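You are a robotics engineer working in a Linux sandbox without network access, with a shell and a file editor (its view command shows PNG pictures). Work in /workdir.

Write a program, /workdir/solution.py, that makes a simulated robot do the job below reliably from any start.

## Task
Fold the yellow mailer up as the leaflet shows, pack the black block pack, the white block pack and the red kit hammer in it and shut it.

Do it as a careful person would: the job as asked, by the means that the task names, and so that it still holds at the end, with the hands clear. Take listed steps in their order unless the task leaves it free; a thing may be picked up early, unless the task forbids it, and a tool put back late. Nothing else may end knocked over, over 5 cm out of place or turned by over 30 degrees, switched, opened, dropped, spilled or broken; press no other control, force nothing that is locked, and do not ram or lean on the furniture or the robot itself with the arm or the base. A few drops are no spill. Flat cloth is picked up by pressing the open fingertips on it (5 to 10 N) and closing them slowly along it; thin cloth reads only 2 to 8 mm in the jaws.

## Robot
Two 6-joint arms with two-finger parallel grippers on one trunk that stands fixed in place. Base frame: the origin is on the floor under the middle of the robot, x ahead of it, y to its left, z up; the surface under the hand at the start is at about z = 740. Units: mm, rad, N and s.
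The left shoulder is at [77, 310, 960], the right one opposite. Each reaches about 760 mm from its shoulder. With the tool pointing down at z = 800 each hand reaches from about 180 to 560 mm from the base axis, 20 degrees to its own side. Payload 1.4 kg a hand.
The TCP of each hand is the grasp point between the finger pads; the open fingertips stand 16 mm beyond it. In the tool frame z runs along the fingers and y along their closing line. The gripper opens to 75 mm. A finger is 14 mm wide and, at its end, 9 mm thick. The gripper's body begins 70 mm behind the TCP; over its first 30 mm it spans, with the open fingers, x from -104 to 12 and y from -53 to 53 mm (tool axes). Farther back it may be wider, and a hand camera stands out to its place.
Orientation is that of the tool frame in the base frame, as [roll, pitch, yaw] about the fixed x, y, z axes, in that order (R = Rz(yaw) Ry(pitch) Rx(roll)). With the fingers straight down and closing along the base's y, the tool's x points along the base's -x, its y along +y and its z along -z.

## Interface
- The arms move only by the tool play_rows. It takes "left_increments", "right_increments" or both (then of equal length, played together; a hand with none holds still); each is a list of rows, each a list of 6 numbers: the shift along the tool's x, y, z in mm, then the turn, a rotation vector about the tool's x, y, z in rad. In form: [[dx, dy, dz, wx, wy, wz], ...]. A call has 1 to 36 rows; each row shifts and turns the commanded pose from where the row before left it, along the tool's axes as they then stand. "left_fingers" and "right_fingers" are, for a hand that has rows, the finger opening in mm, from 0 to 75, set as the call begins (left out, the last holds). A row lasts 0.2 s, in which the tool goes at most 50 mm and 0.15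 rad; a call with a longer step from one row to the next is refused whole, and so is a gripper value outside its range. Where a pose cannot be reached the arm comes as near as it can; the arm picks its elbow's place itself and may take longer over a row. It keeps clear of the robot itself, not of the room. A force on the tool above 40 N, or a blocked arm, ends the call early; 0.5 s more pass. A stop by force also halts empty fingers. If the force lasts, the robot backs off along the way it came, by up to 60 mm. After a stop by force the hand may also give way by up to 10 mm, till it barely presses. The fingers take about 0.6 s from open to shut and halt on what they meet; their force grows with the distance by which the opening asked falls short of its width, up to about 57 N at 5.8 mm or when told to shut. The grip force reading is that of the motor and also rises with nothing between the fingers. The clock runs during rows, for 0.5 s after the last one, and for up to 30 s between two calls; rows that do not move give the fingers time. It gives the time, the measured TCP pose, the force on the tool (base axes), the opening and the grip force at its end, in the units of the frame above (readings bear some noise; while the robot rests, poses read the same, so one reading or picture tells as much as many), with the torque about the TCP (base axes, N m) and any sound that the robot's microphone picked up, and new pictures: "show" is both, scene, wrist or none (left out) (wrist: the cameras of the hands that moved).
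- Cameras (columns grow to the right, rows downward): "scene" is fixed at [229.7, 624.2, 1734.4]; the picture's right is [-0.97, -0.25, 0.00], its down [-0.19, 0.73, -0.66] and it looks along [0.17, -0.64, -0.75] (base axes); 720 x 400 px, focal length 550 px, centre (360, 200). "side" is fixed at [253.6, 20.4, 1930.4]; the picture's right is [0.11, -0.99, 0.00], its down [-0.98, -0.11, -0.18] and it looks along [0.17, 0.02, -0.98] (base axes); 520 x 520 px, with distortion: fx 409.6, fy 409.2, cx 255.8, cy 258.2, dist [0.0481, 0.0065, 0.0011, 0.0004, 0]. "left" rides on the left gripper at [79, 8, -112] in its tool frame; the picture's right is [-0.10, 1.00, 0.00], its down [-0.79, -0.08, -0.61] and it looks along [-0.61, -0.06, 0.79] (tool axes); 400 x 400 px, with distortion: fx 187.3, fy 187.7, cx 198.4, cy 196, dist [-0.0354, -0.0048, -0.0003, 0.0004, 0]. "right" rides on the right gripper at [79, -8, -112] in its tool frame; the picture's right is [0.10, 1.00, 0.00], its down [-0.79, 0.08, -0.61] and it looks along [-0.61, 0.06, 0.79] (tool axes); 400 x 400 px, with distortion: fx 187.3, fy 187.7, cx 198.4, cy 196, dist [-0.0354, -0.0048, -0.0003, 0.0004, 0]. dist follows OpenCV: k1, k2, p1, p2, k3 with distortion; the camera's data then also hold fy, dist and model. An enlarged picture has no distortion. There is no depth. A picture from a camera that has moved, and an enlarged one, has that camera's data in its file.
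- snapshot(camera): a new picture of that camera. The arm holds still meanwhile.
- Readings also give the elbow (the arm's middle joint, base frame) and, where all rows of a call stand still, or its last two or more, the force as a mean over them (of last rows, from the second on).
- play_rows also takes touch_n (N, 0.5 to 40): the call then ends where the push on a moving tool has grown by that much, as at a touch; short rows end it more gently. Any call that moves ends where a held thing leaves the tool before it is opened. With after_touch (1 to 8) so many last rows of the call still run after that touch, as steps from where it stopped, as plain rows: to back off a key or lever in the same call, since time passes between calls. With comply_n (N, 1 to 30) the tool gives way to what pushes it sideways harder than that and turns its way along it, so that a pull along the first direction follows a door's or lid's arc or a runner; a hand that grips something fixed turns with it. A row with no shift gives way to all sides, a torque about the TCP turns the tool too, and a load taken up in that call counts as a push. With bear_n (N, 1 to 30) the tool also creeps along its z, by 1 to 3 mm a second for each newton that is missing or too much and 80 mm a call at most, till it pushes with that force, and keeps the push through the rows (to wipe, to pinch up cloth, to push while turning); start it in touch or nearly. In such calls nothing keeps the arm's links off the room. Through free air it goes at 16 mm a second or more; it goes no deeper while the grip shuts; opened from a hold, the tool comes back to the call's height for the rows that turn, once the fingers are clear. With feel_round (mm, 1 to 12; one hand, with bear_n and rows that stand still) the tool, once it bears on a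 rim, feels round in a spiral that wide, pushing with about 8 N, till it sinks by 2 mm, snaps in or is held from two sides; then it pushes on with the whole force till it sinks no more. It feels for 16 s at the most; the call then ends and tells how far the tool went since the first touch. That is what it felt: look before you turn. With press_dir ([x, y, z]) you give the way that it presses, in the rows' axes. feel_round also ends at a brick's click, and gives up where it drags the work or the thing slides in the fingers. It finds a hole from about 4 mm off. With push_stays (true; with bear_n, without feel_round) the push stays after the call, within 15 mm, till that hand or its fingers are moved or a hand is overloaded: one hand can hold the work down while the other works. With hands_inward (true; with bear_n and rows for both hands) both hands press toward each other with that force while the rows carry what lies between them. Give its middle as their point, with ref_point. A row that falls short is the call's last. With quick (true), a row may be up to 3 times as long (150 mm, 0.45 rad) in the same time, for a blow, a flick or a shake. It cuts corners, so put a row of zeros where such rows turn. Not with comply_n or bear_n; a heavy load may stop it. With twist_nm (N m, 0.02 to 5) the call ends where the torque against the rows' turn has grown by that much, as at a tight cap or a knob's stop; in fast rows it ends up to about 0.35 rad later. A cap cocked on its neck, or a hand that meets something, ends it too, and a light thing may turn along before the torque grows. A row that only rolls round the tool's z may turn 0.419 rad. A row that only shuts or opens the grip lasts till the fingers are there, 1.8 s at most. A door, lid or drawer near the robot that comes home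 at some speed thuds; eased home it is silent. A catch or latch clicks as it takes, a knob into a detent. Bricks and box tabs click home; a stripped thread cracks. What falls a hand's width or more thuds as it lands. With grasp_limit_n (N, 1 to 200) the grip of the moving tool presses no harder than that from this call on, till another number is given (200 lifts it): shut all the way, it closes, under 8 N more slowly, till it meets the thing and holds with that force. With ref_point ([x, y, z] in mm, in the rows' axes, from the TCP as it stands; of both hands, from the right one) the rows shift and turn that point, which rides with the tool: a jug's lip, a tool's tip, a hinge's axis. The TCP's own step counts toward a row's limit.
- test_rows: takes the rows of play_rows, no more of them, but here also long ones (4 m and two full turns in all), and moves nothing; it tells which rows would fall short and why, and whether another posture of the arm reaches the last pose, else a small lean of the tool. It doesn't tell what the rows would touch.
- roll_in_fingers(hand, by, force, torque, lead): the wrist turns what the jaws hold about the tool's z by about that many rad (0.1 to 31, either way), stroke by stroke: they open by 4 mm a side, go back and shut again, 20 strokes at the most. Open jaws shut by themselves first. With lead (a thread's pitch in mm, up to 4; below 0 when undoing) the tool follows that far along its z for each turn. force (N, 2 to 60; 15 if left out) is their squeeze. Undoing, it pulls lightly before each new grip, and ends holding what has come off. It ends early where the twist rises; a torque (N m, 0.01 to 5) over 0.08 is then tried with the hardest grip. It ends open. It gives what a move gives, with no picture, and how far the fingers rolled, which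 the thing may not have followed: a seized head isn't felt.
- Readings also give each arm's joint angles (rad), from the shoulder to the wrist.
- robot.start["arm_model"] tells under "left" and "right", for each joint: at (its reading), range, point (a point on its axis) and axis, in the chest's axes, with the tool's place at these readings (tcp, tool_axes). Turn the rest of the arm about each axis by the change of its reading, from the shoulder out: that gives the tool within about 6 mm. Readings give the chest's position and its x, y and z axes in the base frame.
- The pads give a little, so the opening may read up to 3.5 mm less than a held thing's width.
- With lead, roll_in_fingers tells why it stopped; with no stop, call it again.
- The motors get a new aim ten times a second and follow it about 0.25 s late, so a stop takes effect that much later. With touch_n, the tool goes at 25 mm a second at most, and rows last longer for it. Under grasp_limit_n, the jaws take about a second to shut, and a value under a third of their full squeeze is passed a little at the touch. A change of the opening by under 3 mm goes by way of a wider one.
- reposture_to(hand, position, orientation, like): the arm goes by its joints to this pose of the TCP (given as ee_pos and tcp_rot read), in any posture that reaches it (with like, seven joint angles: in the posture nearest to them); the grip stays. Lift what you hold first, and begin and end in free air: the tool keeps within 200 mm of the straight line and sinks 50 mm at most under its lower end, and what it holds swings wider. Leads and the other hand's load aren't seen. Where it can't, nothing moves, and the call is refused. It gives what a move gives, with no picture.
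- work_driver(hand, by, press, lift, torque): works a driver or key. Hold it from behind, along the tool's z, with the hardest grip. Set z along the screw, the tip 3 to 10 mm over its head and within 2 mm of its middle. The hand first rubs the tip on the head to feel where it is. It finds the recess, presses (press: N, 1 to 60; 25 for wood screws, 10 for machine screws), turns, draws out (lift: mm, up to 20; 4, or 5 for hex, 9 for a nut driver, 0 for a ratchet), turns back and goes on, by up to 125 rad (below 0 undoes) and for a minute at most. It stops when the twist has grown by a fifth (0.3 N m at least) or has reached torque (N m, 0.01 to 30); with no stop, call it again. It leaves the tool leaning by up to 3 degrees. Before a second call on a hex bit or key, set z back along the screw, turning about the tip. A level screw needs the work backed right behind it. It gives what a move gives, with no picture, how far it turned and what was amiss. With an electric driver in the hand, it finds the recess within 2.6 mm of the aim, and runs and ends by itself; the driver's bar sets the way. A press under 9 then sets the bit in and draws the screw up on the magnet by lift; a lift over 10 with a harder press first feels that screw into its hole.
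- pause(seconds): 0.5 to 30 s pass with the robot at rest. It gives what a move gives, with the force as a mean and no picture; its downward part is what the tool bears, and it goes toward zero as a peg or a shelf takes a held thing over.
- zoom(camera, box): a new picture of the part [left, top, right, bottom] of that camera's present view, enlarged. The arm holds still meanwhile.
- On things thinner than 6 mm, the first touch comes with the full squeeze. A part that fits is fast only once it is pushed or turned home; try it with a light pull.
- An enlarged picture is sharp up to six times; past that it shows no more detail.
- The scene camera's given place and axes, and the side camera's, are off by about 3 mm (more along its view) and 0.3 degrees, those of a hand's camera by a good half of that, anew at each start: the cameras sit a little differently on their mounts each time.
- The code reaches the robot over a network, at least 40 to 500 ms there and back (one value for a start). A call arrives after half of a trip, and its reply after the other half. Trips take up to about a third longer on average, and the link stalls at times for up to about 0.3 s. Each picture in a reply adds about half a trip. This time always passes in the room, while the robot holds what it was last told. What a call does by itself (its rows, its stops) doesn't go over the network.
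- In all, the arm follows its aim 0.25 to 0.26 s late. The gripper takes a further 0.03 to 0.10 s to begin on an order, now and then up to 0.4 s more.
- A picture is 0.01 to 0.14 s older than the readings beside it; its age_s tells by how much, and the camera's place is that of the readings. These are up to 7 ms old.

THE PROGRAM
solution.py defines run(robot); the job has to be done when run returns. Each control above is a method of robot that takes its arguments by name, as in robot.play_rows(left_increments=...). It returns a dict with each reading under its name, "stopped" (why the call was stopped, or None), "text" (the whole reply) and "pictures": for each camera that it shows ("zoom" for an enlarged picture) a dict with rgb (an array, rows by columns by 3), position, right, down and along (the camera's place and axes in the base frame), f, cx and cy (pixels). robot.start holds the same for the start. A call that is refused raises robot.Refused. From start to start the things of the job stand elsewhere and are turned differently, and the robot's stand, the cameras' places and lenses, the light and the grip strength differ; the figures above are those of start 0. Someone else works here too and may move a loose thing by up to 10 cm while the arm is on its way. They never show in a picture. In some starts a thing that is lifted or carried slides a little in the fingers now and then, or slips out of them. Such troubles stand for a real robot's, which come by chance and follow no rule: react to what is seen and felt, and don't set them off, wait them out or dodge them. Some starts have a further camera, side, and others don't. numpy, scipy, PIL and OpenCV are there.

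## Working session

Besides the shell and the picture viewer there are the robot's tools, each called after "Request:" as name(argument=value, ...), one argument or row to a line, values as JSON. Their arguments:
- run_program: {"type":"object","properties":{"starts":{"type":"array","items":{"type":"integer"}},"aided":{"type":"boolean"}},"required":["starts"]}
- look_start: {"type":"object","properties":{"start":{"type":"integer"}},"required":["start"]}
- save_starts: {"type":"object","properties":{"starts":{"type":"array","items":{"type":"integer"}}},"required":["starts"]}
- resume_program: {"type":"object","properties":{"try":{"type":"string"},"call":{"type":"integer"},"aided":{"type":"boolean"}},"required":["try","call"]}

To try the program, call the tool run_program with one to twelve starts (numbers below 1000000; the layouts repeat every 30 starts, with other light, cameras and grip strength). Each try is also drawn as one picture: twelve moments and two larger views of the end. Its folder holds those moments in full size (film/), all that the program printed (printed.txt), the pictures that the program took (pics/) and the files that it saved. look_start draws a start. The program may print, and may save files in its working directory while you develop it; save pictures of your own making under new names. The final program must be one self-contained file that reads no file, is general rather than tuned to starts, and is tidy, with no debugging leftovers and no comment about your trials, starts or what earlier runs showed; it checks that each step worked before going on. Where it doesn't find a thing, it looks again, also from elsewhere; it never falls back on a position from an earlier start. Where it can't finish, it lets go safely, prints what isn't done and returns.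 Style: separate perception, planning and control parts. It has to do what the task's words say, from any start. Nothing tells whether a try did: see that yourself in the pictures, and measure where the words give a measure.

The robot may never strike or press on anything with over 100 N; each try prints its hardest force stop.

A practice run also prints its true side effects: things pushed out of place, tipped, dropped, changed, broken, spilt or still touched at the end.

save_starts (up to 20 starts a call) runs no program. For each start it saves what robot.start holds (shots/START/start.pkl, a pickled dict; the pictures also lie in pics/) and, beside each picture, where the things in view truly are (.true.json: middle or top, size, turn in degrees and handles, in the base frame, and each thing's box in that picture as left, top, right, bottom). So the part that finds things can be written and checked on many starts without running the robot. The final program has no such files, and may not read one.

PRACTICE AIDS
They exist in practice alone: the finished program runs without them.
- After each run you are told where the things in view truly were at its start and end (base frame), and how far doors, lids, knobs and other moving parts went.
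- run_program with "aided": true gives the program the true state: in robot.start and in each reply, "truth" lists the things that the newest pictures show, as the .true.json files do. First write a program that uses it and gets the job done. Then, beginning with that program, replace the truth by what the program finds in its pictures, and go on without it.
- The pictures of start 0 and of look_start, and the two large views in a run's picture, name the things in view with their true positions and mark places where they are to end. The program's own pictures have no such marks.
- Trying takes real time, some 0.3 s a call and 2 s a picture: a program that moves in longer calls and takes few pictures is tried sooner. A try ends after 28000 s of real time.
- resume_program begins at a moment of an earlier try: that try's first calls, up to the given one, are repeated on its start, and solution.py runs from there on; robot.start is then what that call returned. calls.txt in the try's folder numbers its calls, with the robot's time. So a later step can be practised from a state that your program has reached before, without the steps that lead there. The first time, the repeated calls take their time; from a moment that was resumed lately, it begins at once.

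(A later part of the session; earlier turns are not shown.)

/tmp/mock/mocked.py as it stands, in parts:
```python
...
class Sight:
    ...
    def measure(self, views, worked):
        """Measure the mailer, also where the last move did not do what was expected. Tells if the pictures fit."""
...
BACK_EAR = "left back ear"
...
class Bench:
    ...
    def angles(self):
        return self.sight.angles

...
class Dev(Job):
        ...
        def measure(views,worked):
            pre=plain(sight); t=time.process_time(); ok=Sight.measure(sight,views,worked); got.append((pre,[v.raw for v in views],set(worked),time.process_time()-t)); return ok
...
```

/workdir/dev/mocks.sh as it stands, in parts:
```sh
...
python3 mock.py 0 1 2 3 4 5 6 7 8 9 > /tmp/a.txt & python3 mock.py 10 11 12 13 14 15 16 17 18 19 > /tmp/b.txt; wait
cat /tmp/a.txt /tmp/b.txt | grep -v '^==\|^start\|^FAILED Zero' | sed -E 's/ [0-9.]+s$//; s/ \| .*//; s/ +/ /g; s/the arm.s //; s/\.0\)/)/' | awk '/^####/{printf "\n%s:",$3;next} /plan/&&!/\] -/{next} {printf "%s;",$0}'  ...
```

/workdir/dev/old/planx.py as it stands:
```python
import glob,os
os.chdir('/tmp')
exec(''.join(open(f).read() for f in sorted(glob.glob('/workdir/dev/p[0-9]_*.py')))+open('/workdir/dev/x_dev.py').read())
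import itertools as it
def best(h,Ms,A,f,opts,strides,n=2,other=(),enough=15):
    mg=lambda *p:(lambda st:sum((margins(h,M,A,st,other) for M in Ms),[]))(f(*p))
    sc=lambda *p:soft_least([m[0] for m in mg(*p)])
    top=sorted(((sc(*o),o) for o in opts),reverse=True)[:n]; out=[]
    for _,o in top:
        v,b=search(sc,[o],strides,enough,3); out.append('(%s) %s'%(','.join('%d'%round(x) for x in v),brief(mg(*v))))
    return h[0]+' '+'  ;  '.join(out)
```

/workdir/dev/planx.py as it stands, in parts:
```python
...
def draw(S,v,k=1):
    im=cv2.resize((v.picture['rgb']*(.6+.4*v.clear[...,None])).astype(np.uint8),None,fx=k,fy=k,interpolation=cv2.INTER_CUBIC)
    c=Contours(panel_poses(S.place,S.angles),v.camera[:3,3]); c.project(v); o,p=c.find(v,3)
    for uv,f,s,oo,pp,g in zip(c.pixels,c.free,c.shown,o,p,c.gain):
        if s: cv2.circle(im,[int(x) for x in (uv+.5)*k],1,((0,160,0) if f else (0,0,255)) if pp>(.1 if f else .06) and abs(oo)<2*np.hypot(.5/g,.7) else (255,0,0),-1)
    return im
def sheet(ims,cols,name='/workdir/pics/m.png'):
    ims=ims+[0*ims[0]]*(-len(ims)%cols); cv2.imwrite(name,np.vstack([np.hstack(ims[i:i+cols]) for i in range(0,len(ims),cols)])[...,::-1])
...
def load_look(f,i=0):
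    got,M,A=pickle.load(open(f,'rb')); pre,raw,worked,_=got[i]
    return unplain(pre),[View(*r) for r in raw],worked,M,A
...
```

```bash
cd /workdir/runs; f(){ grep -v 'REALIGN' | sed -E 's/ +/ /g; s/ [0-9]+deg//; s/\[ /[/g; s/ err / /; s/ [0-9.]+s$//; s/ \|.*//' | cut -c1-125; }; for k in 2 6; do echo "## $k"; sed -n '/^== 7/,/^== 8/p' 090_start$k/log.txt | f | sed -n '/squeeze/,$p' | head -9; done; echo '## 8'; sed -n '/^== 5/,$p' 090_start8/log.txt | f | grep -v 'back l\|away' | sed -n '7,22p'; echo "## 6 pack"; sed -n '/^== 8/,$p' 090_start6/log.txt | f | grep -v 'over\|away\|let go' | sed -E 's/\] \[/][/' | head -75 | tr '\n' ';'
```

```text
## 2
 plan r [0. 28. -8.] 3 right front ear@squeeze
 288 tip l [-70 70 58] [5 0 1] w 2.4 M(-1,2,-0.0)
 290 over r [-9 -286 38] [-1 -3 2] w 0.0 
 291 under r [-11 -237 35] [-3 -3 -1] w 0.0 
 292 level l [-70 62 49] [4 2 1] w 2.4 ro=13 rt=6 ri=6
 293 roll r [-6 -185 113] [2 -4 3] w 0.0 rfe=86 ro=46 rt=12 ri=11
 294 roll r [-6 -181 114] [2 1 4] w 75.1 ro=68 rt=8 ri=8
 295 roll r [-9 -127 116] [-1 2 2] w 75.1 rfe=90 rbe=90 ro=90 rt=11
 296 roll r [-9 -99 96] [-1 1 4] w 75.2 rt=39 ri=14
## 6
 plan r [0. 26. -8.] 4 right front ear@squeeze
 297 tip l [-67 68 58] [3 -1 1] w 2.3 M(-2,3,0.5)
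 299 over r [-9 -282 38] [-1 0 2] w 0.0 
 300 under r [-9 -235 34] [-1 -1 -2] w 0.0 
 301 level l [-69 59 48] [1 0 0] w 2.3 ro=13 rt=7 ri=6
 302 roll r [-6 -180 111] [2 1 1] w 0.0 rfe=87 ro=52 rt=9 ri=8
 303 roll r [-6 -179 112] [2 2 1] w 74.8 ro=70
 304 roll r [-8 -128 113] [0 1 0] w 74.8 rfe=90 rbe=90 ro=90 rt=11
 305 roll r [-8 -101 93] [0 -1 1] w 74.8 rt=41 ri=14
## 8
 222 swing r [-68 -58 51] [0 0 2] w 2.0 
 223 press r [-69 -59 51] [-1 -1 2] w 2.0 
 place (372,-255,-12.0) slide 7 2 clutter@over
 224 carry r [-35 -50 50] [0 -2 2] w 2.0 M(38,5,-2.1)
228 t609 look l (373,-258,-11.8) 0.77 d(-1,-1,-0.5)
 plan l [100. 54. 240. 74. 45. 200.] 7 left front ear@over
 230 over l [-101 142 26] [0 0 2] w 0.2 M(1,1,0.5)
 232 push l [-35 74 25] [-6 -2 -2] w 0.2 lfe=164
238 t650 look l (373,-258,-11.7) 0.75 d(-0,-1,-0.5) lfe=95[98]
 plan l [108. 43. 72. 134. 36. 85.] 1 left back ear@over
 240 over l [100 147 25] [1 1 6] w 0.0 lbe=1
 242 push l [40 66 33] [1 -4 2] w 0.0 lbe=6
248 t695 look l (374,-257,-11.6) 0.77 d(0,-0,-0.4) lbe=5 rfe=81[84]
 plan l [110. 39. 75. 118. 64. 90.] 4 left back ear@over
 250 over l [90 152 26] [-1 1 5] w 0.1 
 252 push l [38 70 27] [-2 0 -5] w 0.1 lbe=-12
## 6 pack
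== 8 packing the black block pack call 320 t823 cpu97; place (380,-90,-18.0) slide 55; 321 carry l [-94 122 49][1 -3 -1] w 2.2 M(-36,58,-7.7);329 t844 look l (379,-93,-17.7) 0.79 d(1,-3,0.1); find black (563,370,179.0) z748 fit 0.83 true (572,366,756,179); plan l [] 5 right inner@open; find black (558,370,-1.0) z748 fit 0.80 true (572,366,756,179); 335 down l [34 495 9][-4 -2 -3] w 75.1 ; 336 close l [33 495 9][-5 -2 -3] w 53.4 ; 337 lift l [32 496 64][-6 -1 -8] w 53.4 ; find black (366,-124,159.0) z836 fit 0.22 true (380,-124,847,162); 341 down l [3 -33 5][-3 3 -2] w 53.4 ; 342 open l [5 -35 7][-1 1 0] w 62.0 ;347 t881 look l (379,-91,-17.5) 0.80 d(1,-2,0.2); find black (368,-124,161.0) z743 fit 0.83 true (380,-125,751,162);== 9 packing the white block pack call 349 t888 cpu102; find white (568,285,2.0) z748 fit 0.96 true (577,281,756,-178); plan l [] 5 a thing@open; find white (534,285,1.0) z748 fit 0.65 true (577,281,756,-178); 355 down l [63 414 9][-7 -3 -4] w 74.9 ; 356 close l [63 415 9][-7 -2 -4] w 52.9 ; 357 lift l [64 415 65][-6 -2 -8] w 52.9 ; TEXT 358 stopped in row 10 (left hand): the held thing left the tool; the commanded pose is now the measured one;358 TROUBLE stopped in row 10 (left hand): the held thing left the tool; the commanded pose is now the measured one;368 t928 look l (380,-92,-17.6) 0.81 d(2,-3,0.2); find white (538,166,95.0) z748 fit 0.71 true (446,149,748,-174); find white (538,162,95.0) z748 fit 0.72 true (446,149,748,-174); plan l [] -2 a thing@down; find white (539,171,96.0) z748 fit 0.74 true (446,149,748,-174); 376 down l [77 289 25][2 1 9] w 74.5 ; 377 close l [81 288 21][6 0 6] w 0.0 ;377 TROUBLE the left fingers do not hold what they should;388 t965 look l (380,-93,-17.6) 0.82 d(2,-3,0.2); find white (440,156,6.0) z748 fit 0.69 true (446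,149,748,-174); find white (436,152,6.0) z748 fit 0.96 true (446,149,748,-174); plan l [] 4 a thing@open; find white (429,151,5.0) z748 fit 0.64 true (446,149,748,-174); 396 down l [-24 251 8][-7 0 -5] w 74.8 ; 397 close l [-24 252 7][-8 0 -6] w 52.9 ; 398 lift l [-21 252 67][-5 0 -6] w 52.9 ; find white (365,-53,160.0) z834 fit 0.10 true (406,-60,840,162); 402 down l [2 38 11][-4 2 3] w 52.9 ; 403 open l [7 35 11][0 -1 3] w 61.9 ;408 t1004 look l (380,-92,-17.4) 0.87 d(2,-2,0.3); find white (396,-58,162.0) z743 fit 0.98 true (405,-59,751,162);== 10 packing the red kit hammer call 410 t1009 cpu118; find red k (548,154,-80.0) z748 fit 0.75 true (555,149,756,-80); plan l [] 5 a thing@open; find red k (548,151,-80.0) z748 fit 0.84 true (555,149,756,-80); 416 down l [91 267 9][-4 -1 -4] w 34.1 ; 417 close l [92 267 10][-2 -1 -3] w 8.0 ; 418 lift l [91 267 66][-4 -1 -7] w 8.0 ; find red k (381,-89,-107.0) z837 fit 0.27 true (389,-91,847,-107); 422 down l [1 -16 27][-3 3 -2] w 7.9 ; 423 open l [1 -18 28][-3 0 -1] w 26.2 ;428 t1046 look l (379,-92,-17.7) 0.80 d(1,-2,0.1); find red k (382,-87,-108.0) z765 fit 0.83 true (388,-92,768,-107);== 11 folding the lid's wings and tuck call 430 t1047 cpu121; plan l [32] 10 front@close; 433 down l [-68 57 50][-1 -1 1] w 36.2 ; 434 close l [-68 58 49][-1 0 1] w 2.5 ; 435 swing l [-67 58 49][-1 0 1] w 2.5 ; 436 press l [-67 59 49][-1 1 0] w 2.5 ; place (392,-42,-4.0) slide 55 1 tuck@squeeze; 437 carry l [-80 91 49][1 -2 1] w 2.5 M(-3,49,12.9);441 t1067 look r (392,-43,-4.4) 0.86 d(-0,0,0.4); plan r [67. 1.] 3 lid@squeeze; 444 push r [74 -76 133][0 1 -6] w 66.0 L=-3 rw=129 M(2,2,1.6); 445 squeeze r [70 -79 134][1 -2 -6] w 3.9 L=3 rw=172; 446 open r [74 -79 136][0 -3 -3] w 66.3 L=-0 rw=122;451 t1097 look r (394,-42,-4.2) 0.80 d(1,1,-0.4) rw=93[93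]; plan r [32] 10 front@close; 457 down r [-64 -57 49][3 1 1] w 36.2 ; 458 close r [-66 -59 48][1 -1 -1] w 2.7 M(2,-1,-0.6); 459 swing r [-64 -59 48][2 -1 0] w 2.7 ;
```

```bash
cd /workdir; ls runs/090_start8/pics | tail -4; grep -A3 '^   *2[56]0 over\|^   *2[78]0 over' runs/090_start8/log.txt | sed -E 's/ +/ /g' | grep -v 'away\|back l' | cut -c1-120; grep 'look l' runs/090_start8/log.txt | tail -7 | cut -c1-120; cat > /tmp/e8.py <<'E'
exec(open('/workdir/dev/planx.py').read())
ims=[]
for c in (248,258):
    S,vs,w,M,A=load_look(f'/workdir/runs/090_start8/look{c}.pkl'); S.measure(vs,w); ims+=[draw(S,v) for v in vs]; print(A.get(BACK_EAR),S.angles[BACK_EAR],S.angles['back'],S.errors['left'].values)
sheet(ims[:3],3)
E
python3 /tmp/e8.py
```

```text
349_zoom.json
349_zoom.png
350_zoom.json
350_zoom.png
 250 over l [ 90 152 26] err [-1 1 5] 1deg w 0.1 
 252 push l [38 70 27] err [-2 0 -5] 1deg w 0.1 lbe=-12
--
 260 over l [ 99 146 21] err [0 0 2] 0deg w 0.0 lbe=-3
 262 push l [38 71 25] err [-2 1 -7] 1deg w 0.0 lbe=-12
--
 270 over l [ 97 146 29] err [ 4 -2 11] 2deg w 0.0 
 272 push l [39 72 29] err [-2 2 -3] 1deg w 0.0 lbe=-4 M(0,-7,-2.6)
--
 280 over l [ 99 149 23] err [1 2 3] 1deg w 0.0 lbe=-1 M(-0,2,-0.2)
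 282 push l [41 71 27] err [ 2 1 -4] 2deg w 0.0 B=70 lbe=-24
238 t650 look l (373,-258,-11.7) 0.75  d(-0,-1,-0.5) lfe=95[98]
248 t695 look l (374,-257,-11.6) 0.77  d(0,-0,-0.4) lbe=5 rfe=81[84]
258 t738 look l (374,-257,-11.6) 0.75  d(0,-0,-0.3) lbe=-7 rfe=80[84]
268 t784 look l (373,-258,-11.7) 0.75  d(0,-1,-0.4) lfe=95[98] rfe=80[84]
278 t832 look l (371,-266,-14.0) 0.78  d(-0,-1,0.2) B=79[78] rfe=80[84] rt=3[-0]
288 t880 look l (371,-265,-13.8) 0.78  d(0,-1,-0.5) B=73[72] rt=3[-0]
298 t928 look l (375,-273,-14.2) 0.75  d(0,-2,-0.0) B=83[83] rt=4[-0]
None 5.305848329888235 78.00250558820348 [ -0.3   0.3  -0.   -6.1  -0.6   0.8 -14.5   1.4  -1.9   0.4  -0.7  -0.    1.5   2.3  -1.7   0.   -0.   -0. ]
None -6.8948583906634235 77.1846750836275 [ -0.3   0.4  -0.   -6.1  -0.6   0.8 -14.6   1.4  -1.7   0.4  -0.7  -0.    1.5   2.3  -1.6   0.   -0.   -0. ]
```

View /workdir/pics/m.png

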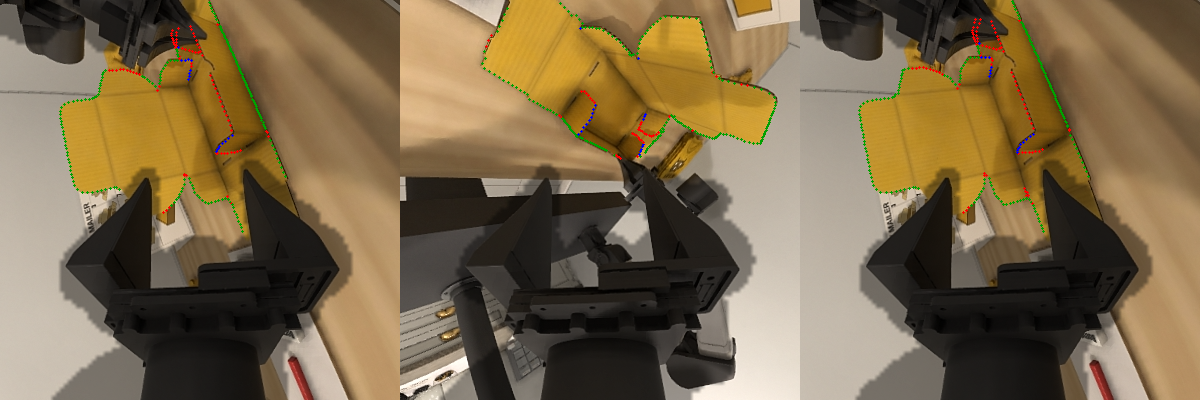

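```bash
cd /workdir/runs; f(){ grep -v 'REALIGN' | sed -E 's/ +/ /g; s/ [0-9]+deg//; s/\[ /[/g; s/ err / /; s/ [0-9.]+s$//; s/ \|.*//' | cut -c1-125; }; for k in 090_start2 090_start6 089_start3; do echo "## $k"; sed -n '/^== 7/,/^== 8/p' $k/log.txt | f | grep -B2 -A7 -m1 ' squeeze r'; done; echo; cat 090_start*/log.txt | grep '^  plan' | sed -E 's/^  plan (.) \[.*\] (-?[0-9]+) ([^|]*) \|.*/\1 \2 \3/' | awk '$2<5{k=$1; for(i=3;i<=NF;i++)k=k" "$i; a[k]=a[k]" "$2} END{for(k in a)print k":"a[k]}' | sort | cut -c1-110 | tr '\n' ';'; echo; grep -B2 'no free way\|made out' 090_start*/log.txt | sed -E 's/090_start//; s/.log.txt//; s/ +/ /g' | cut -c1-110 | grep -v '^--'
```

```text
## 090_start2
 299 roll r [-14 -97 32] [-6 3 -2] w 50.4 ri=47
 300 roll r [-14 -96 29] [-6 5 -2] w 27.3 ri=62
 301 squeeze r [-13 -103 29] [-5 2 1] w 8.4 rt=69 ri=111
 302 again r [-12 -106 41] [-4 -1 -3] w 14.3 
 303 grip r [-12 -104 41] [-4 1 -3] w 9.2 
 TEXT 304 right hand out of reach, approached as far as the arm can: row 11 (row 11: the arm would meet the robot's body; sho
 304 seat r [-17 -106 31] [-9 -2 3] w 9.3 
 305 ease r [-11 -103 34] [-3 2 5] w 9.3 
 306 let go r [-7 -101 36] [1 4 7] w 36.1 
 307 away r [-44 -105 105] [2 0 6] w 36.1 
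## 090_start6
 308 roll r [-15 -93 31] [-7 7 -3] w 50.0 ri=41
 309 roll r [-16 -96 27] [-8 5 -4] w 27.5 ri=60
 310 squeeze r [-15 -103 28] [-7 1 -1] w 8.8 rt=69 ri=111
 311 again r [-10 -102 41] [-2 3 -3] w 14.5 rt=72 ri=103
 312 grip r [-10 -102 41] [-2 2 -3] w 11.3 ri=106
 313 seat r [-32 -106 10] [-24 -1 -19] w 9.6 rt=80 ri=100 M(-4,1,-0.5)
 TEXT 314 heard: click, click
 314 ease r [-28 -111 16] [-20 -7 -13] w 9.4 M(-1,-6,-0.5)
 315 let go r [-17 -107 21] [-9 -2 -8] w 36.3 M(-2,-3,-0.5)
 316 away r [-45 -105 99] [-2 0 -2] w 36.3 
## 089_start3
 346 roll r [-12 -94 31] [-4 6 -3] w 50.1
 347 roll r [-14 -95 28] [-6 6 -3] w 27.3
 348 squeeze r [-12 -101 28] [-4 4 0] w 8.3
 349 again r [-12 -101 40] [-4 3 -5] w 14.7
 350 grip r [-12 -101 40] [-4 4 -5] w 10.5
 351 seat r [-19 -104 31] [-11 1 3] w 9.0
 352 ease r [-13 -102 37] [-5 3 9] w 8.9
 353 let go r [-12 -103 27] [-4 2 -2] w 35.9
 354 away r [-40 -104 100] [-2 1 -3] w 35.9
358 t872 look r (402,-158,-11.7) 0.83 d(1,3,-1.0) lbe=85[90] lt=80[84] li=89[96]! rfe=82[90]! ro=90 rt=90[74]! ri=90

l a thing@down: -2;l a thing@open: 4;l clutter@over: 1 2 2 1 2 1 2 1 2 2 2 2 2 2 2 2 1 2;l clutter@swing: 0 0 0 1 -1;l left back ear@over: -2 2 4 0 3 0 -1 1 4 0 1 -1;l left wing@over: -3 -3 -3 -2 -3 -3 -3 -3 -3 -3 -3 -3 -3 -3 -3 -3 3 -3 -3 -3 -3 -3 -3 -3 -3 -3 -3 -3 -3 -3 -3 ;l reach@over: 0;l tuck@squeeze: 4;r lid@squeeze: 3;r reach@over: 3 4 4 4;r right back ear@over: 1 1 0 -3 0 0 0 -1 -3 1 0 3;r right back ear@push: 2;r right front ear@over: -2;r right front ear@squeeze: 3 4;
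11- 153 away l [-68 56 91] err [ 2 -4 -1] 0deg w 50.0 F=82 M(0,-2,-0.4)
11-169 t479 look l (407,-219,30.0) 0.82 x3 d(25,-7,9.1) FIXED F=86[82] lfe=-13[-15] rfe=-13[-15]
11:169 TROUBLE the mailer cannot be made out
11-248 t793 look l (352,-268,-8.8) 0.84 d(0,-2,-0.8) F=88[89] lt=-6[-0] rfe=110[83]!
11- plan l [116. 46. 200. 90. 45. 180.] 8 the robot@over | 10 left front ear@push 0.5s
11:248 TROUBLE the left hand finds no free way
11-272 t862 look l (351,-268,-9.0) 0.86 d(0,-2,-1.0) lt=-7[-0]
11- plan l [116. 46. 200. 90. 45. 180.] 8 the robot@over | 10 left front ear@push 0.5s
11:272 TROUBLE the left hand finds no free way
11-296 t929 look l (351,-268,-9.4) 0.83 d(1,-2,-0.4) lt=-7[-0] rfe=86[83]
11- plan l [116. 54. 190. 90. 37. 140.] 7 the robot@over | 9 left front ear@push 1.4s
11:296 TROUBLE the left hand finds no free way
2-177 t469 look r (431,-245,-7.1) 0.86 d(2,1,0.1) lo=-3[0] rfe=82[83]
2- plan r [106. 36. 115. 118. 68. 90.] 0 right back ear@over | 2 right wing@push 9.5s
2:177 TROUBLE the right hand finds no free way
4-177 t474 look r (423,-240,-7.5) 0.87 d(1,-0,-0.0) rfe=83[83]
4- plan r [102. 35. 112. 118. 68. 90.] 0 right back ear@over | 2 right wing@push 11.1s
4:177 TROUBLE the right hand finds no free way
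6-186 t458 look r (421,-238,-7.7) 0.88 d(3,0,0.1) rfe=82[83]
6- plan r [100. 30. 110. 118. 64. 90.] 2 right back ear@push | 2 right back ear@over 8.2s
6:186 TROUBLE the right hand finds no free way
```

```bash
cd /workdir/dev; wc -l p*.py x_dev.py; cat p0_geometry.py p1_card.py
```

```text
   274 p0_geometry.py
    94 p1_card.py
   375 p2_sight.py
   149 p3_things.py
   278 p4_room.py
   511 p5_moves.py
   138 p6_arms.py
   166 p7_bench.py
   388 p8_job.py
    33 planx.py
   112 x_dev.py
  2518 total
from contextlib import suppress
from copy import copy
from functools import cached_property, lru_cache, partial
from itertools import islice

import cv2
import numpy as np
from scipy.linalg import block_diag
from scipy.spatial.distance import cdist
from scipy.spatial.transform import Rotation

# ---------------------------------------------------------------- geometry

HANDS = ("left", "right")
SIGN = {"left": 1, "right": -1}
DOWN = np.diag([-1.0, 1.0, -1.0])
UP = np.array([0.0, 0.0, 1.0])


def unit(v):
    v = np.asarray(v, float)
    return v / np.linalg.norm(v)


def turn(axis, degrees):
    """Rotation matrix about an axis."""
    return cv2.Rodrigues(unit(axis) * np.radians(degrees))[0]


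def rot_x(degrees):
    return turn((1, 0, 0), degrees)


def rot_y(degrees):
    return turn((0, 1, 0), degrees)


def rot_z(degrees):
    return turn((0, 0, 1), degrees)


def rotvec(matrix):
    return Rotation.from_matrix(matrix[:3, :3]).as_rotvec()


def frame(rotation=np.eye(3), origin=(0, 0, 0)):
    pose = np.eye(4)
    pose[:3, :3] = rotation
    pose[:3, 3] = origin
    return pose


def inverse(pose):
    return frame(pose[:3, :3].T, -pose[:3, :3].T @ pose[:3, 3])


def apply(pose, points):
    return np.asarray(points, float) @ pose[:3, :3].T + pose[:3, 3]


def hinge(point, axis, degrees):
    """Rigid turn about a line."""
    rotation = turn(axis, degrees)
    return frame(rotation, np.asarray(point, float) - rotation @ point)


def nudge(values):
    """Small pose change from a shift (mm) and a rotation vector (degrees)."""
    return frame(cv2.Rodrigues(np.radians(np.array(values[3:6], float)))[0], values[:3])


def twist(before, after):
    """The small motion between two poses, as the shift of the base's origin and a rotation vector."""
    change = after @ inverse(before) - np.eye(4)
    return np.r_[change[:3, 3], change[2, 1], change[0, 2], change[1, 0]]


def shifted(pose, shift):
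    return frame(origin=shift) @ pose


def backed(pose, distance):
    return pose @ frame(origin=(0, 0, -distance))


def blend(a, b, share):
    step = cv2.Rodrigues(rotvec(a[:3, :3].T @ b[:3, :3]) * share)[0]
    return frame(a[:3, :3] @ step, a[:3, 3] + share * (b[:3, 3] - a[:3, 3]))


def gap(a, b):
    """Distance (mm) and angle (degrees) between two poses."""
    cosine = (np.trace(a[:3, :3].T @ b[:3, :3]) - 1) / 2
    return np.linalg.norm(a[:3, 3] - b[:3, 3]), np.degrees(np.arccos(np.clip(cosine, -1, 1)))


def wrench(force=(0, 0, 0), point=(0, 0, 0), moment=(0, 0, 0)):
    """A force (N) at a point and a moment (N mm), as force and moment about the origin."""
    return np.r_[force, np.cross(point, force) + moment].astype(float)


def move_wrench(pose, load):
    return wrench(pose[:3, :3] @ load[:3], pose[:3, 3], pose[:3, :3] @ load[3:])


def pointing(z, x):
    """The rotation whose z axis is `z` and whose x axis is nearest to `x`."""
    z = unit(z)
    y = unit(np.cross(z, x))
    return np.array([np.cross(y, z), y, z]).T


def heading(pose):
    return np.degrees(np.arctan2(pose[1, 0], pose[0, 0]))


def sin(degrees):
    return np.sin(np.radians(degrees))


def cos(degrees):
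    return np.cos(np.radians(degrees))


def wrap(degrees):
    return (degrees + 180) % 360 - 180


# ---------------------------------------------------------------- arm model

JOINT_POINTS = np.array([[60, 0, -41], [80, 0, 0], [80, 0, 264], [325, 0, 324], [364.5, 0, 250], [325, 0, 214.7]])
JOINT_AXES = np.array([[0, 0, 1], [0, 1, 0], [0, 1, 0], [0, 1, 0], [1, 0, 0], [0, 0, 1]], float)
JOINT_TWISTS = np.array([frame(np.cross(np.eye(3), axis), np.cross(point, axis)) - np.diag([0, 0, 0, 1])
                         for point, axis in zip(JOINT_POINTS, JOINT_AXES)])
JOINT_LOW = np.array([-148, -88, -88, -178, -88, -118.0])
JOINT_HIGH = np.array([148, 118, 85, -2, 88, 118.0])
JOINT_STIFFNESS = np.array([80, 80, 80, 10, 10, 10.0])
TIP = frame(origin=(0, 0, 16))
TIP_AT_REST = frame(DOWN, (281, 0, 83.7)) @ TIP


def read_joints(reply, hand):
    """Joint angles in degrees, counted alike for both arms from the model's rest posture."""
    angles = np.degrees(reply[hand + "_joint angles"])[[0, 1, 3, 4, 5, 6]] - [0, 0, 90, 90, 90, 0]
    return angles * [-SIGN[hand], 1, 1, 1, SIGN[hand], SIGN[hand]]


def read_tip(reply, hand):
    """Pose of the fingertips' middle as the motors give it."""
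    rotation = Rotation.from_euler("xyz", reply[hand + "_tcp_rot"]).as_matrix()
    return frame(rotation, reply[hand + "_ee_pos"]) @ TIP


def link_frames(hand, joints):
    """The pose of each link, for one set of joint angles or many."""
    pose, frames = frame(origin=(0, 300 * SIGN[hand], 960)), []
    for twist, angle in zip(JOINT_TWISTS, np.radians(joints).T):
        angle = angle[..., None, None]
        pose = pose @ (np.eye(4) + np.sin(angle) * twist + (1 - np.cos(angle)) * twist @ twist)
        frames.append(pose)
    return frames


def forward(hand, joints):
    return link_frames(hand, joints)[-1] @ TIP_AT_REST


def joint_torques(hand, joints, load):
    """What each motor bears (N m) for a load: force (N) and its moment about the base's origin (N mm)."""
    frames = np.stack(link_frames(hand, joints), -3)[..., :3, :]
    axes = (frames[..., :3] @ JOINT_AXES[..., None])[..., 0]
    points = (frames[..., :3] @ JOINT_POINTS[..., None])[..., 0] + frames[..., 3]
    return (axes * (load[..., None, 3:] - np.cross(points, load[..., None, :3]))).sum(-1) / 1000


def joint_bends(hand, joints, load):
    """How far (degrees) each joint gives way under a load."""
    return np.degrees(joint_torques(hand, joints, load) / JOINT_STIFFNESS)


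def compliance(hand, joints):
    """How far (mm) the fingertips give way for each newton on them, as a matrix."""
    levers = np.array([joint_torques(hand, joints, wrench(axis, forward(hand, joints)[:3, 3])) for axis in np.eye(3)])
    return 1000 * levers / JOINT_STIFFNESS @ levers.T


def solve_joints(hand, tip):
    """Closed-form joint angles for one or many fingertip poses, and the reach (mm) that the arm has to spare."""
    wrist = tip[..., :3, :] @ (-44, 0, -182.3, 1) - (60, 300 * SIGN[hand], 960)
    base = np.arctan2(wrist[..., 1], wrist[..., 0])
    r = tip[..., :3, :3] @ DOWN
    c, s = np.cos(base)[..., None], np.sin(base)[..., None]
    ahead, aside = c * r[..., 0, :] + s * r[..., 1, :], c * r[..., 1, :] - s * r[..., 0, :]
    pitch = np.arctan2(ahead[..., 2], r[..., 2, 2])
    yaw = -np.arcsin(np.clip(aside[..., 2], -1, 1))
    roll = np.arctan2(aside[..., 0], aside[..., 1])
    out = np.hypot(wrist[..., 0], wrist[..., 1]) - 20 + 74 * np.sin(pitch)
    up = wrist[..., 2] + 74 * np.cos(pitch)
    upper, lower, span = 264.0, np.hypot(245, 60), np.hypot(out, up)
    bend = np.arccos(np.clip((span ** 2 - upper ** 2 - lower ** 2) / (2 * upper * lower), -1, 1))
    shoulder = np.arctan2(out, up) - np.arctan2(lower * np.sin(bend), upper + lower * np.cos(bend))
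    elbow = bend - np.arctan2(245, 60)
    joints = np.degrees(np.stack([base, shoulder, elbow, pitch - shoulder - elbow, yaw, roll], -1))
    return joints, upper + lower - span


def reach_margin(hand, tip):
    """Room left to the nearest joint limit (degrees) or to the stretched arm (mm)."""
    joints, spare = solve_joints(hand, tip)
    return np.minimum(spare, np.minimum(joints - JOINT_LOW, JOINT_HIGH - joints).min(-1))


class ArmErrors:
    """How an arm differs from what its motors tell: the joints' zeros, the seat of its base, that of its camera."""

    SPREAD = np.r_[0.7, 1, 1, 2, 2, 3, 7, 7, 5, 0.6, 0.8, 0.3, 1.5, 2, 3.5, 0.15, 0.15, 0.15]

    def __init__(self, hand, values=np.zeros(18)):
        self.hand, self.values, self.zeros = hand, values, values[:6]
        foot = frame(origin=(60, 300 * SIGN[hand], 920))
        self.seat = foot @ nudge(values[6:12]) @ inverse(foot)

    def true_tip(self, joints):
        return self.seat @ forward(self.hand, joints + self.zeros)

    def true_camera(self, joints, mount):
        return self.true_tip(joints) @ nudge(self.values[12:]) @ mount

    def motor_joints(self, tip, load=np.zeros(6)):
        """The joint angles to command so that the soft arm truly comes to `tip` and there puts on `load`."""
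        joints, _ = solve_joints(self.hand, inverse(self.seat) @ tip)
        return joints + joint_bends(self.hand, joints, load) - self.zeros


def _chain(a, b, count, radius):
    return [(*p, radius) for p in np.linspace(a, b, count)]


ARM_BALLS = {
    1: np.array(_chain((80, 0, 40), (80, 0, 264), 5, 45)),
    2: np.array(_chain((110, 0, 315), (325, 0, 324), 7, 40)),
    3: np.array(_chain((365, 0, 250), (405, 0, 250), 2, 36) + [(365, 0, 295, 34)]),
}
BODY_BALLS = np.array(
    _chain((-44, 0, -112), (-44, 0, -190), 4, 32)
    + [(x, y, -85, 16) for x in (-88, -60, -32, -4) for y in (-32, 0, 32)]
    + _chain((10, 0, -135), (65, 0, -135), 4, 9) + [(88, 0, -134, 19), (-86, 0, -108, 20)])
FINGER_BALLS = np.array(
    [(-3, 4, -2, 4.5), (3, 4, -2, 4.5), (-13, 5, -13, 5), (2, 5, -13, 5), (-23, 6, -24, 6), (-10, 6, -24, 6),
     (2, 6, -24, 6), (-35, 9, -39, 9), (-17, 9, -39, 9), (0, 9, -39, 9), (-52, 12, -59, 12), (-28, 12, -58, 12),
     (-2, 12, -58, 12), (-72, 13, -71, 12), (-90, 13, -75, 12), (-45, 14, -76, 14), (-4, 14, -76, 14)], float)


def hand_balls(opening):
    """Spheres (x, y, z, radius) that cover a gripper, in the fingertips' frame."""
    finger = FINGER_BALLS + (0, opening / 2, 0, 0)
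    return np.vstack([finger, finger * (1, -1, 1, 1), BODY_BALLS])


def moved_balls(pose, balls):
    middles = balls[..., :3] @ np.swapaxes(pose[..., :3, :3], -1, -2) + pose[..., None, :3, 3]
    return np.concatenate([middles, np.broadcast_to(balls[..., 3:], (*middles.shape[:-1], 1))], -1)


def arm_balls(hand, joints, opening):
    """Spheres that cover an arm, the fingers' first, for one set of joint angles or many."""
    frames = link_frames(hand, joints)
    parts = [(frames[-1] @ TIP_AT_REST, hand_balls(opening))] + [(frames[i], b) for i, b in ARM_BALLS.items()]
    return np.concatenate([moved_balls(pose, balls) for pose, balls in parts], -2)


def ball_gap(a, b):
    a, b = a.reshape(-1, 4), b.reshape(-1, 4)
    return (cdist(a[:, :3], b[:, :3]) - a[:, None, 3] - b[None, :, 3]).min()


# ---------------------------------------------------------------- the mailer's shape
# Mailer frame: origin on the table under the floor's middle, x toward the lid, y to the left.

TABLE = 740.0
CARD = 2.8
SIDES = {"left": 1, "right": -1}


def table_place(x, y, yaw):
    return frame(rot_z(yaw), (x, y, TABLE))


def on_table(pose):
    return table_place(*pose[:2, 3], heading(pose))


class Panel:
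    """A flat piece of the blank. Its own frame sits on its crease: x points away from the crease, z is up."""

    def __init__(self, parent, crease, outward, outline):
        self.parent = parent
        along = np.array([*outward, 0.0])
        self.flat = frame(np.array([along, np.cross(UP, along), UP]).T, (*crease, CARD / 2))
        corners = apply(inverse(self.flat), [(*p, CARD / 2) for p in outline])
        edges = np.roll(corners, -1, 0) - corners
        self.corners = corners if np.cross(corners, edges)[:, 2].sum() > 0 else corners[::-1]
        edges = np.roll(self.corners, -1, 0) - self.corners
        self.normals = np.cross(edges, UP) / np.linalg.norm(edges, axis=1)[:, None]
        self.offsets = (self.normals * self.corners).sum(1)
        self.length = self.corners[:, 0].max()
        self.stiffness = 0.0274 * np.ptp(self.corners[abs(self.corners[:, 0]) < 1, 1]) if parent else 0

    def distance(self, points):
        """Distance from the card's surface of points given in the panel's frame."""
        outside = np.maximum((points @ self.normals.T - self.offsets).max(-1), 0)
        return np.hypot(outside, np.maximum(abs(points[..., 2]) - CARD / 2, 0))


def _panels():
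    def both(half):
        return half + [(u, -v) for u, v in half[::-1]]

    panels = {
        "floor": Panel(None, (0, 0), (1, 0), both([(-66.5, 108), (66.5, 108)])),
        "front": Panel("floor", (-66.5, 0), (-1, 0), both([(-66.5, 106), (-137.7, 106)])),
        "back": Panel("floor", (66.5, 0), (1, 0), both([(66.5, 105.5), (137.5, 105.5)])),
        "lid": Panel("back", (137.5, 0), (1, 0), both([(137.5, 98), (267.3, 98)])),
        "tuck": Panel("lid", (267.3, 0), (1, 0),
                      both([(267.3, 92.7), (310, 92.7), (319, 91), (326, 86), (330.7, 79), (332.5, 70)])),
    }
    ear = [(135.5, 106), (133, 143), (119.5, 167.5), (74, 167.5), (69.7, 163.5), (69.7, 106)]
    wing = [(142, 98), (142, 104), (144.5, 113), (152.5, 128), (171, 145), (194.5, 159), (239, 159), (260, 98)]
    for side, s in SIDES.items():
        def add(name, parent, crease, outline):
            panels[f"{side} {name}"] = Panel(parent, (crease[0], s * crease[1]), (0, s), [(u, s * v) for u, v in outline])

        add("front ear", "front", (-66.5, 106), [(-u, v) for u, v in ear])
        add("back ear", "back", (66.5, 106), ear)
        add("wing", "lid", (137.5, 98), wing)
        add("outer", "floor", (0, 108), [(-68.2, 108), (-68.2, 180.2), (68.2, 180.2), (68.2, 108)])
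        add("top", f"{side} outer", (0, 180.2), [(-64, 180.2), (-64, 186), (64, 186), (64, 180.2)])
        add("inner", f"{side} top", (0, 186), [(-64, 186), (-61, 255.3), (61, 255.3), (64, 186)])
    return panels


PANELS = _panels()


@lru_cache(4000)
def _crease_frames(angles):
    frames = {}
    for (name, panel), angle in zip(PANELS.items(), angles):
        base = frames[panel.parent] @ inverse(PANELS[panel.parent].flat) if panel.parent else np.eye(4)
        c, s = cos(angle), sin(angle)
        frames[name] = base @ panel.flat @ frame([[c, 0, -s], [0, 1, 0], [s, 0, c]])
    return frames


def crease_frames(angles):
    """Every panel's frame in the mailer frame, for crease angles in degrees (flat where none is given)."""
    return _crease_frames(tuple(angles.get(name, 0) for name in PANELS))


def set_angle(most):
    """The angle that a crease keeps after it was folded this far."""
    return max(0.0, 0.557 * most - 7)


def crease_moment(name, angle, kept=0.0):
    """The moment (N mm) that holds a crease at this angle, if it has kept the angle `kept` so far."""
    elastic = max(12.6, 7 + 0.443 * abs(angle))
    return PANELS[name].stiffness * np.clip(angle - kept, -elastic, elastic)
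```

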